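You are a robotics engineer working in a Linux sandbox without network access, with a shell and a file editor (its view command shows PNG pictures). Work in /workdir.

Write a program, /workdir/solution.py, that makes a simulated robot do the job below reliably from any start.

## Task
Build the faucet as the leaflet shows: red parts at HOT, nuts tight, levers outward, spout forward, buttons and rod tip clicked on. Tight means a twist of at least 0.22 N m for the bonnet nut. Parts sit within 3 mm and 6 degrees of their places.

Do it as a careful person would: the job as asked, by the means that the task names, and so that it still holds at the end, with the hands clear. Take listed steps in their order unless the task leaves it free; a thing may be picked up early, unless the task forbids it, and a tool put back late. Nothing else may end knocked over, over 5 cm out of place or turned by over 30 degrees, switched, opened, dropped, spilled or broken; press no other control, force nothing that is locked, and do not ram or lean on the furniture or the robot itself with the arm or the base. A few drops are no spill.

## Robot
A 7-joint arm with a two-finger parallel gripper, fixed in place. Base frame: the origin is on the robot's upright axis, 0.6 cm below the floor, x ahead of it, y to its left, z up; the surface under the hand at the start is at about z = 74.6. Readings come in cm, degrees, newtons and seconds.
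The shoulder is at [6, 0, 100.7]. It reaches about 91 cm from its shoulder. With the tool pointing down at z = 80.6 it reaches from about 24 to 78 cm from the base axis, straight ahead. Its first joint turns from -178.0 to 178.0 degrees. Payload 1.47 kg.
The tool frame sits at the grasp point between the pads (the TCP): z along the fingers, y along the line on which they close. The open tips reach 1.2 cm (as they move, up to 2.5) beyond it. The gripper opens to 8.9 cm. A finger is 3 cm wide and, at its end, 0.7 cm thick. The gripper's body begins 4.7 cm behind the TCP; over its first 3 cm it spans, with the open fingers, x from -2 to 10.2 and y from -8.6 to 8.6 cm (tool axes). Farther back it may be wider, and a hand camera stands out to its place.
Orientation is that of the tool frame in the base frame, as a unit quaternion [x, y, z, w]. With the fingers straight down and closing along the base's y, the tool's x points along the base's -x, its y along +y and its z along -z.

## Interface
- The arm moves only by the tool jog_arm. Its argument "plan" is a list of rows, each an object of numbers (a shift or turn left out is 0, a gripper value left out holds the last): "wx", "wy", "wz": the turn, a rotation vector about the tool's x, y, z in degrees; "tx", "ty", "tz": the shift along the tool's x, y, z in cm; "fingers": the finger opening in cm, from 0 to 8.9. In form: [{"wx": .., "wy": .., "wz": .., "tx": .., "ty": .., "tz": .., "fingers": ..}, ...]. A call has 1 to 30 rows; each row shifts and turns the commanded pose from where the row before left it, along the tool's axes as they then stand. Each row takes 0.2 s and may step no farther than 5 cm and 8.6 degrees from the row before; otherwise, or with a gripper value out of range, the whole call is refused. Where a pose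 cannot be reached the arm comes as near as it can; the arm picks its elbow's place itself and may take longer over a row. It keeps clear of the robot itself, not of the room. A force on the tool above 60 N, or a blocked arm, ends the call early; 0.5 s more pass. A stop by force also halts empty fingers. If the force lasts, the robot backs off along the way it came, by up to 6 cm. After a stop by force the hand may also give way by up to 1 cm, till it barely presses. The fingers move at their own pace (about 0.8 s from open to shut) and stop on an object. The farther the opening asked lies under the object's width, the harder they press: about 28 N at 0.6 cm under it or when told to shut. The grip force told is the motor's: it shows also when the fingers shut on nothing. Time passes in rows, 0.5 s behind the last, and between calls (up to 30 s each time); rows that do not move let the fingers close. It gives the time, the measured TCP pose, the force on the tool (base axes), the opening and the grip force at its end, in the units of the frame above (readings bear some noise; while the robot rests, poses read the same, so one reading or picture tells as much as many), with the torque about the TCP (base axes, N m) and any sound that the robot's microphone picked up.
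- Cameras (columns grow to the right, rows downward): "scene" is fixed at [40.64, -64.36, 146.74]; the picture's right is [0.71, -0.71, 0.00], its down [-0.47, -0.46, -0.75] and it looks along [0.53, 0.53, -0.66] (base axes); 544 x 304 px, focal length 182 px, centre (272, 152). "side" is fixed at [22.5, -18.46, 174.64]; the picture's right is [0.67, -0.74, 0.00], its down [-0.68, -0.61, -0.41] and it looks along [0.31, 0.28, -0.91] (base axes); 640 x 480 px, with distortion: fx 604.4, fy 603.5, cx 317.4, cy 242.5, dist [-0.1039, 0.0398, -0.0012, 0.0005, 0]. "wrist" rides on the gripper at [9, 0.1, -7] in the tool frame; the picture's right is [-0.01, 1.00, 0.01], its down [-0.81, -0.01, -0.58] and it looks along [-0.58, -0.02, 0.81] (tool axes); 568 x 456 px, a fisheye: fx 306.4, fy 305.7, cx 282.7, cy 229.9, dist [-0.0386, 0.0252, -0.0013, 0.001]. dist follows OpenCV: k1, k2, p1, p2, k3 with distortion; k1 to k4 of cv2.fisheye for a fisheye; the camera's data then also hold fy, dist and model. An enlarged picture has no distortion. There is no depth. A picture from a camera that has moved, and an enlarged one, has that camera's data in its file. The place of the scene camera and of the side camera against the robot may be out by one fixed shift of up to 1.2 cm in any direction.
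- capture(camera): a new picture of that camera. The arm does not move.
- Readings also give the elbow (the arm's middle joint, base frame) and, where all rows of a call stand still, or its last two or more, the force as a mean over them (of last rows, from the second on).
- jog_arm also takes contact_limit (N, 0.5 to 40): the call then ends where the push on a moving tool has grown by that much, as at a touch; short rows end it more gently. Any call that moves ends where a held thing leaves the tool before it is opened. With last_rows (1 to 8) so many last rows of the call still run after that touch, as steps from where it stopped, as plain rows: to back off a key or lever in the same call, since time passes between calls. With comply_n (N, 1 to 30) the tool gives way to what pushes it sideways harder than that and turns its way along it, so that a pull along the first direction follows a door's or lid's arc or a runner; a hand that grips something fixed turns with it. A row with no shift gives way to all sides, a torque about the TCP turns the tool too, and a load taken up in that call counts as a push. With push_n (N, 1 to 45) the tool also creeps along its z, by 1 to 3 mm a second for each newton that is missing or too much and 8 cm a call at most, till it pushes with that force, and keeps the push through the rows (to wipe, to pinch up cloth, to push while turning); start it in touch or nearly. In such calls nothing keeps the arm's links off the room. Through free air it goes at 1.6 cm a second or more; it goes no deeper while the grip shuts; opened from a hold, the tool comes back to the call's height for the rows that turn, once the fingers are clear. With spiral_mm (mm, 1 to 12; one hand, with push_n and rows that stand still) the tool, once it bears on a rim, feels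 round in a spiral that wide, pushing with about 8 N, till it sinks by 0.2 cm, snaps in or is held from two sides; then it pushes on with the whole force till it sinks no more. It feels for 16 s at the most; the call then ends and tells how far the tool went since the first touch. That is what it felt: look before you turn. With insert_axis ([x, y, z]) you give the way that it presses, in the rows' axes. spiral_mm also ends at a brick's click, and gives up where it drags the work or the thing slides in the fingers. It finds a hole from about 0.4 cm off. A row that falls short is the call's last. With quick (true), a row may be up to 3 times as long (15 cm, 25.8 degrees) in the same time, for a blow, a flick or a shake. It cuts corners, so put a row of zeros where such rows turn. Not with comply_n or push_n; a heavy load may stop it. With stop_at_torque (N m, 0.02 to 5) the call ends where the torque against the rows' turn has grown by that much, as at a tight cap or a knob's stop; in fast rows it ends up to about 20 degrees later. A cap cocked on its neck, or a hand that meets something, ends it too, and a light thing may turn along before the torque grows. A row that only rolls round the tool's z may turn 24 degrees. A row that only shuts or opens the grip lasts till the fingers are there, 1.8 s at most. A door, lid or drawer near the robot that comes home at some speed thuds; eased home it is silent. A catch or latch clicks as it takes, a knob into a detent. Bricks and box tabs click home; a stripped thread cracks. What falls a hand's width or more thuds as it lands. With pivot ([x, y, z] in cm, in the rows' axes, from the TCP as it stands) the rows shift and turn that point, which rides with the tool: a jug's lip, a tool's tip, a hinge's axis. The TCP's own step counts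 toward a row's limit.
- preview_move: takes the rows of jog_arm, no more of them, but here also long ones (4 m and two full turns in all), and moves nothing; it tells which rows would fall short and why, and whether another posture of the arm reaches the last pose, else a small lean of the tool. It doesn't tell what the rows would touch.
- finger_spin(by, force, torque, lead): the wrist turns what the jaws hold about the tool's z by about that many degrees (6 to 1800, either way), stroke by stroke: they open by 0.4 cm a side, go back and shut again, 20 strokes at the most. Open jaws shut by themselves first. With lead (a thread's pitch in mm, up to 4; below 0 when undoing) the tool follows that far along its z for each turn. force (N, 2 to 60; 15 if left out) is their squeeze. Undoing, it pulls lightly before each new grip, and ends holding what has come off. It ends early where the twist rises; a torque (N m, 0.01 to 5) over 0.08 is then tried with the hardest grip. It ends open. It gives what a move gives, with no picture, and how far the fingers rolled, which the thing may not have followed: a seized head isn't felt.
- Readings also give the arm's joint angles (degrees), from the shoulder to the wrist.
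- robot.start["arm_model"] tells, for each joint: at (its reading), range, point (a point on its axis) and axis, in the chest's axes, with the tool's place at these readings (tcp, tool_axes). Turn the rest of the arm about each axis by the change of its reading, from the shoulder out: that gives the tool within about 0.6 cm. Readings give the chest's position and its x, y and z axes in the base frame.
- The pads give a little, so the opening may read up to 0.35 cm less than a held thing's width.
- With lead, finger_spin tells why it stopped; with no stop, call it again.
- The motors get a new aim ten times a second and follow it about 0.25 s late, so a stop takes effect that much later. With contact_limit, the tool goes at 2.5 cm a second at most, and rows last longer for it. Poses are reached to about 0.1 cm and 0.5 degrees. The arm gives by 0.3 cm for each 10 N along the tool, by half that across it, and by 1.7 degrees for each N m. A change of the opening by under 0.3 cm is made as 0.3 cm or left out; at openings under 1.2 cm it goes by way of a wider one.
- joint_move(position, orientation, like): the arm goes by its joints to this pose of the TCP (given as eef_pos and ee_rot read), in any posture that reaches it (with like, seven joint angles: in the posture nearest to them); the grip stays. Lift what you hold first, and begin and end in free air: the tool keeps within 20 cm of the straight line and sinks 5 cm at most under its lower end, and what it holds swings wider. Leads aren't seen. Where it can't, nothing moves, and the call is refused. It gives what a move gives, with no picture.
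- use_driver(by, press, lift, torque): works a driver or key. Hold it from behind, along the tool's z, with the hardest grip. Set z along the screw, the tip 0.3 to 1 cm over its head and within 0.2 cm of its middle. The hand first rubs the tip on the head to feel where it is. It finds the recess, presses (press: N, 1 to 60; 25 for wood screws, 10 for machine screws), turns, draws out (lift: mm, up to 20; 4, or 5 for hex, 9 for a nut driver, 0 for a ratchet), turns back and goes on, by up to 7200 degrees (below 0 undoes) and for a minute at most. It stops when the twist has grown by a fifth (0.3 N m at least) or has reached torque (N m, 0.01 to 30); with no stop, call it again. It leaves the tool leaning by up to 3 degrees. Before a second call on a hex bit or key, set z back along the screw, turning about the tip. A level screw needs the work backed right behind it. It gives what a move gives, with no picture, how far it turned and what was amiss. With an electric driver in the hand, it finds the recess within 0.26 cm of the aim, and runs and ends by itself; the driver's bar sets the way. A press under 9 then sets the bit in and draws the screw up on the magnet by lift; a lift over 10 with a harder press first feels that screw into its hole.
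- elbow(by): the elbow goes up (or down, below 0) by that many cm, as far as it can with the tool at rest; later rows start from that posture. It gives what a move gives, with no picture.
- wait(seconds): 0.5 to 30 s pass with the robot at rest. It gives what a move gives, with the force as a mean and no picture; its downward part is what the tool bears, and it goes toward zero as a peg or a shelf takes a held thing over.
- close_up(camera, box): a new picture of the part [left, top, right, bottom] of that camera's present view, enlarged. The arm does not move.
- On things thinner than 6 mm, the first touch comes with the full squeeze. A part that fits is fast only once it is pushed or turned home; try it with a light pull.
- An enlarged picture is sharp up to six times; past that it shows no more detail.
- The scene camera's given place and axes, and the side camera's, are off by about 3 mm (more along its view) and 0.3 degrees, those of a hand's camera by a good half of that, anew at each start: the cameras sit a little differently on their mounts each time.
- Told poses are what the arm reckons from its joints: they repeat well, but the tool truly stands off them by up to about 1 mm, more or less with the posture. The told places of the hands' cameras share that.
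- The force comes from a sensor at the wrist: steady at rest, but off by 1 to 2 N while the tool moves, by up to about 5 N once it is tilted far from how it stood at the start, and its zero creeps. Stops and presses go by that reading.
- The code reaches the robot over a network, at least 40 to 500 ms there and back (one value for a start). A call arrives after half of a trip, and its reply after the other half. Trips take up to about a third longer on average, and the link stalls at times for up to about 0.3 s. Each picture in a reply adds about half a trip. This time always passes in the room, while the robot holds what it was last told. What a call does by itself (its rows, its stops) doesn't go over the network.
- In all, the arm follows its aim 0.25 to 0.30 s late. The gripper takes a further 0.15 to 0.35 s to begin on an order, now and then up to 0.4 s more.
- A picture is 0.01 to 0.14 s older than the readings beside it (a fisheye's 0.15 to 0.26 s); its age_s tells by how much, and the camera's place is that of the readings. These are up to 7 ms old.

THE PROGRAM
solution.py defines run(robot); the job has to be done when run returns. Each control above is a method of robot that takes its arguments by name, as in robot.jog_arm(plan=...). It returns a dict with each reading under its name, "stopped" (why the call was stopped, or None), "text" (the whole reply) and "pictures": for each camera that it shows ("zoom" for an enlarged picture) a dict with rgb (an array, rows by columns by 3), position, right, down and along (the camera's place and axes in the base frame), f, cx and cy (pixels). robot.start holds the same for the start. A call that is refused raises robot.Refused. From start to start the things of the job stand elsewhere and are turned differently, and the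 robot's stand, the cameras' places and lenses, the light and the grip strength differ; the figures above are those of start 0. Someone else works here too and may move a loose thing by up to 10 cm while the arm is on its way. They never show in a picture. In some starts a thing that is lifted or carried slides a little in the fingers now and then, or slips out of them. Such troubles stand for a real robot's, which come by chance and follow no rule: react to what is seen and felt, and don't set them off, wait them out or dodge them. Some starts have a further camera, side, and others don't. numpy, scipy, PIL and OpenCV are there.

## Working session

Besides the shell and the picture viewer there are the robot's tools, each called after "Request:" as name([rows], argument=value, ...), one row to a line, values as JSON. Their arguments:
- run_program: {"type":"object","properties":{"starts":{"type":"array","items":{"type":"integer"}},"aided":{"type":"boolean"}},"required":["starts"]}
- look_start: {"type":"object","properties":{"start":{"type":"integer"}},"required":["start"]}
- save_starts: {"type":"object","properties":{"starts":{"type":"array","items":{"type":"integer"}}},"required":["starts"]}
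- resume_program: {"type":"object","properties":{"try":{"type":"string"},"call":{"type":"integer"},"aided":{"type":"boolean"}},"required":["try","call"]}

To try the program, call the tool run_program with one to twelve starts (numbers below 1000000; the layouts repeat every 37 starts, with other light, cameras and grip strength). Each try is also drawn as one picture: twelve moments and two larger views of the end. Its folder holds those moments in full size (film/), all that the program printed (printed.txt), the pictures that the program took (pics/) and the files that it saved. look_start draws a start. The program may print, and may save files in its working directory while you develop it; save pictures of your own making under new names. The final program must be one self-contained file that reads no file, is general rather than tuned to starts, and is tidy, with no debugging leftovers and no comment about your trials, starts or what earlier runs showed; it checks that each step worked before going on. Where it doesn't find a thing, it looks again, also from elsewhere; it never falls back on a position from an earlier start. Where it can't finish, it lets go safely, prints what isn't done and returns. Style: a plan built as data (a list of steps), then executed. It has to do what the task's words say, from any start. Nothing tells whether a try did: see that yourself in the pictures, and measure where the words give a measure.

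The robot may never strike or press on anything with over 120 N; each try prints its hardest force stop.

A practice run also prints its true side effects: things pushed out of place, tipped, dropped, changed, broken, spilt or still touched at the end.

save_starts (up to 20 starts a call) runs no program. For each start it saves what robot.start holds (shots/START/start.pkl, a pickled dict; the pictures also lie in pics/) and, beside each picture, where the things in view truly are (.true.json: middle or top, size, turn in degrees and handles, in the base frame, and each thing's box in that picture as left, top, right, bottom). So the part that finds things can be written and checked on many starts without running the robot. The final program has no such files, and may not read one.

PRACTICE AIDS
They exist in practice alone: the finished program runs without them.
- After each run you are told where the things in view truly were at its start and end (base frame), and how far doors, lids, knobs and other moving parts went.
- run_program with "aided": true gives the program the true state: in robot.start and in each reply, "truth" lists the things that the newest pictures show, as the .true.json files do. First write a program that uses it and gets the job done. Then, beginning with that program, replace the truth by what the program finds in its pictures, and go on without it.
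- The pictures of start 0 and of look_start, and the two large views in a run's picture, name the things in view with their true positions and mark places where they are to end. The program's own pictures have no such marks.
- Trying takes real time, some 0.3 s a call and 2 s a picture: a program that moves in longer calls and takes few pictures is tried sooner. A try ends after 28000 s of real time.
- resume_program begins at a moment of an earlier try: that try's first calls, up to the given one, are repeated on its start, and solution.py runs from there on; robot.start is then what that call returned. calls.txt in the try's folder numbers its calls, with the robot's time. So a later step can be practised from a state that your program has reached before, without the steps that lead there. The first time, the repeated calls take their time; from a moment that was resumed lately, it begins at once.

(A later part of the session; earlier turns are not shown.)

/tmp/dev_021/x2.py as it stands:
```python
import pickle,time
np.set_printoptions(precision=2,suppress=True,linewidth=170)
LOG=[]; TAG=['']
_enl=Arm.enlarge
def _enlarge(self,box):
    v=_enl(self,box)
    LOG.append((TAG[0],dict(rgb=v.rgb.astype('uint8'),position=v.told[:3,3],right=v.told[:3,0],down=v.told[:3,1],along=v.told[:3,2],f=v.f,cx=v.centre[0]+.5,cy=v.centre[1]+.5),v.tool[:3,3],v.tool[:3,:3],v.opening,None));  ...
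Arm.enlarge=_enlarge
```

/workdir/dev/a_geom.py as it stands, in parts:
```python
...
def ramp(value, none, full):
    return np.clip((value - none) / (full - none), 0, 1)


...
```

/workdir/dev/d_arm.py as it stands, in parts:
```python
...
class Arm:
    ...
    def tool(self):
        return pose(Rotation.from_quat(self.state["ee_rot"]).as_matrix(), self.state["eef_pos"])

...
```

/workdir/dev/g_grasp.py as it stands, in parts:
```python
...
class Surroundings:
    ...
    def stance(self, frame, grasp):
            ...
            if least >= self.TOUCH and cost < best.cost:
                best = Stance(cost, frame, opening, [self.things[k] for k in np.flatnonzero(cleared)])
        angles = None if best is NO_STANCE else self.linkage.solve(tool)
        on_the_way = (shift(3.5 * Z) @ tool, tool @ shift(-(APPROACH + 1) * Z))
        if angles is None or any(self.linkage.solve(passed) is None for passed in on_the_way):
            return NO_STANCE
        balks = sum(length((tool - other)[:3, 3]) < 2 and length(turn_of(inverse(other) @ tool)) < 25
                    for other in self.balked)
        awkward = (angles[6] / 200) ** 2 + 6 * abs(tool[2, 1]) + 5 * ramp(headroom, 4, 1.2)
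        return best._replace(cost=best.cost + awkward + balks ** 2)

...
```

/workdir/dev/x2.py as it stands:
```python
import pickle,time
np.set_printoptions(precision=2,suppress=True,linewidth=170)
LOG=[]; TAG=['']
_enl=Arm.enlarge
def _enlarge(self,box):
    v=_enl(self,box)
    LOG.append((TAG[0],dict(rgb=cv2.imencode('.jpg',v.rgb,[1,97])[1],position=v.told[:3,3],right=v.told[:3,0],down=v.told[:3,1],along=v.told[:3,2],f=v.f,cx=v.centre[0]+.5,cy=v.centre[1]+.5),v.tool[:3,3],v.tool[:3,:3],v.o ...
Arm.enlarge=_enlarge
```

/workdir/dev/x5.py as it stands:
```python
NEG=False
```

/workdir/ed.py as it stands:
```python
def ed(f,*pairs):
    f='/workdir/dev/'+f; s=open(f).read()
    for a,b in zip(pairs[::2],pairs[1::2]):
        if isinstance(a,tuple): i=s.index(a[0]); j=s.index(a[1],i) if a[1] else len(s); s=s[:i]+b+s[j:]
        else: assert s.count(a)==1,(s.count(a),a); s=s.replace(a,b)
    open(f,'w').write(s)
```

```bash
cd /workdir && python3 - <<'E'
from ed import ed
ed('g_grasp.py','''        awkward = (angles[6] / 200) ** 2 + 6 * abs(tool[2, 1]) + 5 * ramp(headroom, 4, 1.2)
''','''        awkward = (angles[6] / 200) ** 2 + 8 * ramp(angles[0], 97, 115) + 6 * abs(tool[2, 1])
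''','''best.cost + awkward + balks ** 2)''','''best.cost + awkward + 5 * ramp(headroom, 4, 1.2) + balks ** 2)''')
E
./build.sh dev/x2.py dev/x3.py dev/x5.py; python3 -c "import solution" && echo ok
```

```text
ok
```

Request:
run_program(starts=[58,61,49,50,52,53,85])

```text
start 58: the program ran to its end; ended at 1674 s after 1361 calls; force stops 0; side effects: none; picture: runs/044_start58/film.png
truly, at the start (base frame, cm): cover plate middle [43.7, 14.5, 75.0], turned -59.0 degrees; valve seat middle [53.4, 43.7, 74.8], turned -99.0 degrees; hot cartridge middle [61.5, 2.4, 76.5], turned 50.0 degrees; faucet handle middle [41.5, 71.2, 77.2], turned 90.0 degrees; valve seat middle [59.7, -7.2, 74.8], turned -103.0 degrees; cold cartridge middle [54.6, 31.9, 76.5], turned -6.0 degrees; faucet handle middle [34.8, 60.5, 77.2], turned -159.0 degrees; spout ring middle [32.2, 32.8, 74.5], turned 19.0 degrees; spout middle [68.8, 9.7, 75.4], turned -48.0 degrees; lift rod middle [68.3, 18.8, 78.9], turned -10.0 degrees; bonnet nut middle [48.3, 49.7, 74.9], turned 178.0 degrees; hot index button middle [52.2, 8.8, 74.9], turned -131.0 degrees; bonnet nut middle [27.1, 38.9, 74.9], turned 57.0 degrees; cold index button middle [40.8, 7.3, 74.9], turned -41.0 degrees; lift rod tip middle [52.9, 21.9, 75.0], turned -115.0 degrees; parts block middle [66.1, 21.6, 76.0], turned -31.0 degrees
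truly, at the end (base frame, cm): cover plate middle [46.1, 31.5, 78.0], turned -51.0 degrees; valve seat middle [42.4, 35.1, 79.0], turned -107.0 degrees; hot cartridge middle [42.4, 35.1, 82.1], turned 90.0 degrees; faucet handle middle [50.4, 25.2, 82.1], turned -52.0 degrees; valve seat middle [48.8, 27.2, 79.0], turned -50.0 degrees; cold cartridge middle [48.8, 27.2, 82.1], turned -13.0 degrees; faucet handle middle [40.7, 37.0, 82.1], turned 129.0 degrees; spout ring middle [45.6, 31.2, 79.3], turned 43.0 degrees; spout middle [42.4, 28.7, 85.9], turned -52.0 degrees; lift rod middle [47.6, 32.7, 80.7], turned 13.0 degrees; bonnet nut middle [42.4, 35.1, 81.3], turned 123.0 degrees; hot index button middle [42.3, 35.1, 85.4], turned -77.0 degrees; bonnet nut middle [48.8, 27.2, 81.3], turned 65.0 degrees; cold index button middle [48.9, 27.1, 85.4], turned -64.0 degrees; lift rod tip middle [47.6, 32.7, 84.2], turned 28.0 degrees; parts block middle [66.1, 21.6, 76.0], turned -31.0 degrees
done

start 61: the program ran to its end; ended at 1906 s after 1441 calls; force stops 0; side effects: none; picture: runs/044_start61/film.png
truly, at the start (base frame, cm): cover plate middle [33.6, 9.0, 75.2], turned -81.0 degrees; valve seat middle [40.2, -0.7, 75.0], turned -49.0 degrees; hot cartridge middle [27.5, -13.8, 76.7], turned 15.0 degrees; faucet handle middle [56.4, 6.8, 77.5], turned 95.0 degrees; valve seat middle [56.2, 27.4, 75.0], turned 179.0 degrees; cold cartridge middle [38.9, -17.7, 76.7], turned -155.0 degrees; faucet handle middle [52.9, 46.5, 77.5], turned 11.0 degrees; spout ring middle [63.3, 22.7, 74.8], turned -130.0 degrees; spout middle [59.5, -17.0, 76.0], turned 58.0 degrees; lift rod middle [63.3, -9.0, 79.1], turned 151.0 degrees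; bonnet nut middle [33.2, -10.1, 75.1], turned 129.0 degrees; hot index button middle [33.9, -15.6, 75.1], turned 22.0 degrees; bonnet nut middle [46.0, 36.4, 75.1], turned -37.0 degrees; cold index button middle [38.3, 25.3, 75.1], turned 49.0 degrees; lift rod tip middle [43.9, -12.6, 75.2], turned 136.0 degrees
truly, at the end (base frame, cm): cover plate middle [48.0, 8.5, 78.2], turned -90.0 degrees; valve seat middle [47.4, 13.6, 79.2], turned -47.0 degrees; hot cartridge middle [47.5, 13.6, 82.3], turned 59.0 degrees; faucet handle middle [47.5, 16.1, 82.3], turned 90.0 degrees; valve seat middle [47.4, 3.3, 79.2], turned 145.0 degrees; cold cartridge middle [47.4, 3.4, 82.3], turned -125.0 degrees; faucet handle middle [47.4, 0.8, 82.3], turned -90.0 degrees; spout ring middle [47.4, 8.5, 79.6], turned -162.0 degrees; spout middle [43.3, 8.5, 86.1], turned -90.0 degrees; lift rod middle [50.0, 8.4, 80.9], turned 167.0 degrees; bonnet nut middle [47.3, 3.4, 81.5], turned 111.0 degrees; hot index button middle [47.4, 13.6, 85.7], turned 97.0 degrees; bonnet nut middle [47.4, 13.6, 81.5], turned -49.0 degrees; cold index button middle [47.4, 3.3, 85.6], turned -41.0 degrees; lift rod tip middle [50.0, 8.4, 84.4], turned -179.0 degrees; parts block middle [64.8, -5.4, 76.2], turned -91.0 degrees
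done

start 49: the program ran to its end; ended at 2186 s after 1720 calls; force stops 0; side effects: none; picture: runs/044_start49/film.png
truly, at the start (base frame, cm): cover plate middle [37.3, 28.1, 75.0], turned 139.0 degrees; valve seat middle [63.8, 25.6, 74.8], turned 122.0 degrees; hot cartridge middle [64.0, 48.6, 76.5], turned -44.0 degrees; faucet handle middle [0.3, 61.8, 77.2], turned 25.0 degrees; valve seat middle [30.0, 67.5, 74.8], turned 52.0 degrees; cold cartridge middle [29.5, 47.6, 77.9], turned 17.0 degrees; faucet handle middle [39.3, 57.8, 77.2], turned -62.0 degrees; spout ring middle [29.8, 40.1, 74.5], turned 34.0 degrees; spout middle [81.1, 33.8, 75.4], turned 86.0 degrees; lift rod middle [64.6, 36.6, 78.9], turned -44.0 degrees; bonnet nut middle [19.5, 67.0, 74.9], turned -153.0 degrees; hot index button middle [23.9, 50.5, 74.9], turned -60.0 degrees; bonnet nut middle [57.3, 25.8, 74.9], turned 70.0 degrees; cold index button middle [58.8, 34.5, 74.9], turned -93.0 degrees; lift rod tip middle [53.3, 30.5, 75.0], turned 39.0 degrees; parts block middle [62.5, 39.7, 76.0], turned -35.0 degrees
truly, at the end (base frame, cm): cover plate middle [38.7, 48.5, 78.0], turned -39.0 degrees; valve seat middle [42.3, 44.8, 79.0], turned 144.0 degrees; hot cartridge middle [34.4, 51.2, 82.1], turned -23.0 degrees; faucet handle middle [32.4, 52.9, 82.1], turned 141.0 degrees; valve seat middle [34.4, 51.2, 79.0], turned 43.0 degrees; cold cartridge middle [42.3, 44.8, 82.1], turned -27.0 degrees; faucet handle middle [44.4, 43.2, 82.1], turned -39.0 degrees; spout ring middle [38.4, 48.0, 79.3], turned -19.0 degrees; spout middle [35.8, 44.8, 85.9], turned -39.0 degrees; lift rod middle [40.0, 50.0, 80.7], turned -23.0 degrees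; bonnet nut middle [34.4, 51.2, 81.3], turned -134.0 degrees; hot index button middle [34.4, 51.2, 85.4], turned -170.0 degrees; bonnet nut middle [42.3, 44.8, 81.3], turned 64.0 degrees; cold index button middle [42.4, 44.8, 85.4], turned -102.0 degrees; lift rod tip middle [40.0, 50.0, 84.2], turned 45.0 degrees; parts block middle [62.5, 39.7, 76.0], turned -35.0 degrees
COLD cartridge: the fingers missed the blue cartridge
spout: the part slipped out of the fingers
done

start 50: the program ran to its end; ended at 1238 s after 925 calls; force stops 0; side effects: none; picture: runs/044_start50/film.png
truly, at the start (base frame, cm): cover plate middle [15.8, 58.0, 74.9], turned -28.0 degrees; valve seat middle [44.9, 10.6, 74.7], turned -120.0 degrees; hot cartridge middle [40.4, 25.1, 75.3], turned -71.0 degrees; faucet handle middle [61.0, 36.0, 77.1], turned -99.0 degrees; valve seat middle [48.8, 71.3, 74.7], turned 73.0 degrees; cold cartridge middle [46.9, 15.2, 76.4], turned -46.0 degrees; faucet handle middle [46.3, 51.9, 77.1], turned -152.0 degrees; spout ring middle [51.1, 18.0, 74.4], turned 90.0 degrees; spout middle [81.7, 7.0, 75.3], turned 98.0 degrees; lift rod middle [71.2, 15.8, 78.8], turned 156.0 degrees; bonnet nut middle [28.4, 35.9, 74.8], turned -51.0 degrees; hot index button middle [63.4, 11.9, 74.8], turned -86.0 degrees; bonnet nut middle [31.1, 45.5, 74.8], turned 102.0 degrees; cold index button middle [53.2, 23.9, 74.8], turned 23.0 degrees; lift rod tip middle [37.1, 60.6, 74.9], turned -91.0 degrees; parts block middle [70.2, 19.0, 75.9], turned -51.0 degrees
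truly, at the end (base frame, cm): cover plate middle [45.7, 37.5, 77.9], turned -48.0 degrees; valve seat middle [41.8, 40.8, 78.9], turned -93.0 degrees; hot cartridge middle [40.4, 25.1, 75.3], turned -71.0 degrees; faucet handle middle [61.0, 36.0, 77.1], turned -99.0 degrees; valve seat middle [46.7, 78.5, 74.7], turned 84.0 degrees; cold cartridge middle [46.9, 15.2, 76.4], turned -46.0 degrees; faucet handle middle [46.3, 51.9, 77.1], turned -152.0 degrees; spout ring middle [51.1, 18.0, 74.4], turned 90.0 degrees; spout middle [81.7, 7.0, 75.3], turned 98.0 degrees; lift rod middle [71.2, 15.8, 78.8], turned 156.0 degrees; bonnet nut middle [28.4, 35.9, 74.8], turned -51.0 degrees; hot index button middle [63.4, 11.9, 74.8], turned -86.0 degrees; bonnet nut middle [31.1, 45.5, 74.8], turned 102.0 degrees; cold index button middle [53.2, 23.9, 74.8], turned 23.0 degrees; lift rod tip middle [37.1, 60.6, 74.9], turned -91.0 degrees
COLD seat: the seat is no longer where it was
COLD seat: the fingers can't get at the seat
COLD seat: the fingers can't get at the seat
COLD seat: the fingers can't get at the seat
COLD seat: the fingers can't get at the seat
COLD seat: the fingers can't get at the seat
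COLD seat: the fingers can't get at the seat
COLD seat: the fingers can't get at the seat
COLD seat: the fingers can't get at the seat
COLD seat: the fingers can't get at the seat
COLD seat: the fingers can't get at the seat
COLD seat: the fingers can't get at the seat
COLD seat: the fingers can't get at the seat
COLD seat: the fingers can't get at the seat
COLD seat: the fingers can't get at the seat
COLD seat: the fingers can't get at the seat
COLD seat: the fingers can't get at the seat
COLD seat: the fingers can't get at the seat
COLD seat: the fingers can't get at the seat
COLD seat: the fingers can't get at the seat
FAILED the COLD seat could not be fitted

start 52: the program ran to its end; ended at 1994 s after 1397 calls; force stops 0; side effects: none; picture: runs/044_start52/film.png
truly, at the start (base frame, cm): cover plate middle [41.1, 31.4, 75.4], turned -10.0 degrees; valve seat middle [65.6, 15.0, 75.2], turned 76.0 degrees; hot cartridge middle [61.6, 19.8, 76.9], turned 129.0 degrees; faucet handle middle [18.5, 66.2, 77.7], turned 60.0 degrees; valve seat middle [69.1, 15.1, 75.2], turned 32.0 degrees; cold cartridge middle [66.5, 40.7, 76.9], turned 1.0 degrees; faucet handle middle [39.9, 55.7, 77.7], turned 46.0 degrees; spout ring middle [33.7, 50.9, 75.0], turned 52.0 degrees; spout middle [83.4, 24.2, 76.7], turned -142.0 degrees; lift rod middle [80.1, 21.3, 79.3], turned -38.0 degrees; bonnet nut middle [25.0, 39.9, 75.3], turned 151.0 degrees; hot index button middle [67.1, 10.2, 75.3], turned -102.0 degrees; bonnet nut middle [55.4, 25.9, 75.3], turned -157.0 degrees; cold index button middle [53.4, 55.1, 75.3], turned 145.0 degrees; lift rod tip middle [27.4, 57.1, 75.4], turned -170.0 degrees
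truly, at the end (base frame, cm): cover plate middle [51.5, 39.9, 78.4], turned -44.0 degrees; valve seat middle [47.3, 43.0, 79.4], turned 105.0 degrees; hot cartridge middle [47.3, 43.0, 82.6], turned 161.0 degrees; faucet handle middle [56.6, 34.2, 82.6], turned -44.0 degrees; valve seat middle [54.7, 36.0, 79.4], turned 67.0 degrees; cold cartridge middle [54.7, 36.0, 82.6], turned 1.0 degrees; faucet handle middle [45.5, 44.9, 82.6], turned 134.0 degrees; spout ring middle [51.0, 39.5, 79.8], turned 54.0 degrees; spout middle [48.1, 36.6, 86.3], turned -45.0 degrees; lift rod middle [52.8, 41.4, 81.1], turned -7.0 degrees; bonnet nut middle [54.7, 36.0, 81.7], turned 105.0 degrees; hot index button middle [47.3, 43.1, 85.9], turned -26.0 degrees; bonnet nut middle [47.3, 43.0, 81.7], turned -109.0 degrees; cold index button middle [54.7, 36.0, 85.9], turned 102.0 degrees; lift rod tip middle [52.8, 41.4, 84.7], turned -169.0 degrees; parts block middle [78.1, 22.8, 76.4], turned -38.0 degrees
done

start 53: the program ran to its end; ended at 2451 s after 1956 calls; force stops 0; side effects: none; picture: runs/044_start53/film.png
truly, at the start (base frame, cm): cover plate middle [32.5, 57.1, 75.0], turned -114.0 degrees; valve seat middle [16.5, 49.8, 74.8], turned -99.0 degrees; hot cartridge middle [65.9, 26.4, 76.5], turned -148.0 degrees; faucet handle middle [6.6, 62.5, 77.3], turned 124.0 degrees; valve seat middle [22.1, 54.7, 74.8], turned -170.0 degrees; cold cartridge middle [63.3, 47.5, 76.5], turned -74.0 degrees; faucet handle middle [34.0, 74.8, 77.3], turned -153.0 degrees; spout ring middle [49.6, 53.5, 74.6], turned 172.0 degrees; spout middle [72.0, 20.1, 75.4], turned -175.0 degrees; lift rod middle [72.5, 28.1, 78.9], turned -98.0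 degrees; bonnet nut middle [50.8, 24.3, 74.9], turned -58.0 degrees; hot index button middle [23.9, 41.7, 74.9], turned 119.0 degrees; bonnet nut middle [26.2, 30.7, 74.9], turned 71.0 degrees; cold index button middle [54.8, 15.8, 74.9], turned 139.0 degrees; lift rod tip middle [33.2, 33.7, 75.0], turned 111.0 degrees
truly, at the end (base frame, cm): cover plate middle [41.5, 42.4, 78.0], turned -42.0 degrees; valve seat middle [44.8, 38.6, 79.0], turned -123.0 degrees; hot cartridge middle [37.3, 45.4, 82.1], turned 169.0 degrees; faucet handle middle [35.4, 47.1, 82.2], turned 137.0 degrees; valve seat middle [37.2, 45.3, 79.0], turned -179.0 degrees; cold cartridge middle [44.9, 38.5, 82.1], turned -71.0 degrees; faucet handle middle [46.8, 36.8, 82.1], turned -42.0 degrees; spout ring middle [41.1, 42.0, 79.4], turned -152.0 degrees; spout middle [38.3, 39.0, 85.9], turned -43.0 degrees; lift rod middle [42.8, 43.9, 80.7], turned -79.0 degrees; bonnet nut middle [44.8, 38.5, 81.3], turned 92.0 degrees; hot index button middle [37.3, 45.4, 85.4], turned 137.0 degrees; bonnet nut middle [37.3, 45.3, 81.3], turned 33.0 degrees; cold index button middle [44.9, 38.5, 85.4], turned 127.0 degrees; lift rod tip middle [42.8, 43.9, 84.2], turned 144.0 degrees; parts block middle [71.8, 32.2, 76.0], turned -39.0 degrees
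COLD bonnet nut: the part slipped out of the fingers
COLD bonnet nut: the part slipped out of the fingers
COLD bonnet nut: the part slipped out of the fingers
spout: the part slipped out of the fingers
done

start 85: the program ran to its end; ended at 2226 s after 1418 calls; force stops 0; side effects: none; picture: runs/044_start85/film.png
truly, at the start (base frame, cm): cover plate middle [24.0, 33.1, 74.0], turned -4.0 degrees; valve seat middle [48.9, 10.5, 73.8], turned -116.0 degrees; hot cartridge middle [44.3, 47.5, 75.5], turned 89.0 degrees; faucet handle middle [28.3, 61.2, 76.3], turned 127.0 degrees; valve seat middle [46.6, 6.9, 73.8], turned 8.0 degrees; cold cartridge middle [54.7, 51.5, 75.5], turned -49.0 degrees; faucet handle middle [45.6, 58.1, 76.3], turned 85.0 degrees; spout ring middle [59.4, 29.0, 73.6], turned -25.0 degrees; spout middle [78.2, 12.9, 74.4], turned -162.0 degrees; lift rod middle [69.8, 26.9, 77.9], turned 76.0 degrees; bonnet nut middle [16.7, 63.3, 73.9], turned 135.0 degrees; hot index button middle [49.3, 20.4, 73.9], turned 139.0 degrees; bonnet nut middle [27.5, 49.8, 73.9], turned -59.0 degrees; cold index button middle [49.4, 41.0, 73.9], turned -5.0 degrees; lift rod tip middle [35.9, 43.2, 74.0], turned -147.0 degrees
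truly, at the end (base frame, cm): cover plate middle [44.8, 35.0, 77.0], turned -49.0 degrees; valve seat middle [41.0, 38.4, 78.0], turned -84.0 degrees; hot cartridge middle [41.0, 38.5, 81.1], turned 85.0 degrees; faucet handle middle [49.4, 28.8, 81.1], turned -49.0 degrees; valve seat middle [47.6, 30.7, 78.0], turned 30.0 degrees; cold cartridge middle [47.7, 30.7, 81.1], turned -173.0 degrees; faucet handle middle [39.4, 40.4, 81.1], turned 131.0 degrees; spout ring middle [44.3, 34.6, 78.4], turned 19.0 degrees; spout middle [41.3, 31.9, 84.9], turned -50.0 degrees; lift rod middle [46.3, 36.3, 79.7], turned 88.0 degrees; bonnet nut middle [47.7, 30.7, 80.3], turned 69.0 degrees; hot index button middle [41.0, 38.5, 84.4], turned 179.0 degrees; bonnet nut middle [41.0, 38.4, 80.3], turned -53.0 degrees; cold index button middle [47.7, 30.7, 84.4], turned -55.0 degrees; lift rod tip middle [46.4, 36.3, 83.2], turned 103.0 degrees; parts block middle [70.2, 28.3, 75.0], turned -62.0 degrees
done
```

```bash
cd /workdir && ls && wc -l dev/*.py && cat build.sh
```

```text
build.sh
dev
dv.py
ed.py
ev.sh
ev2.sh
holds.py
ins.py
mont.py
pics
py
res.py
runs
scores.py
shots
solution.py
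start0
tr.py
tv.py
   260 dev/a_geom.py
   111 dev/b_model.py
   289 dev/c_view.py
   287 dev/d_arm.py
   112 dev/e_find.py
   330 dev/f_bench.py
    94 dev/g_grasp.py
   725 dev/h_job.py
    66 dev/x0.py
   104 dev/x1.py
     8 dev/x2.py
    98 dev/x3.py
     3 dev/x4.py
     1 dev/x5.py
    22 dev/x_survey.py
  2510 total
#!/bin/bash
cd /workdir; cat dev/[a-h]_*.py "$@" > solution.py
```

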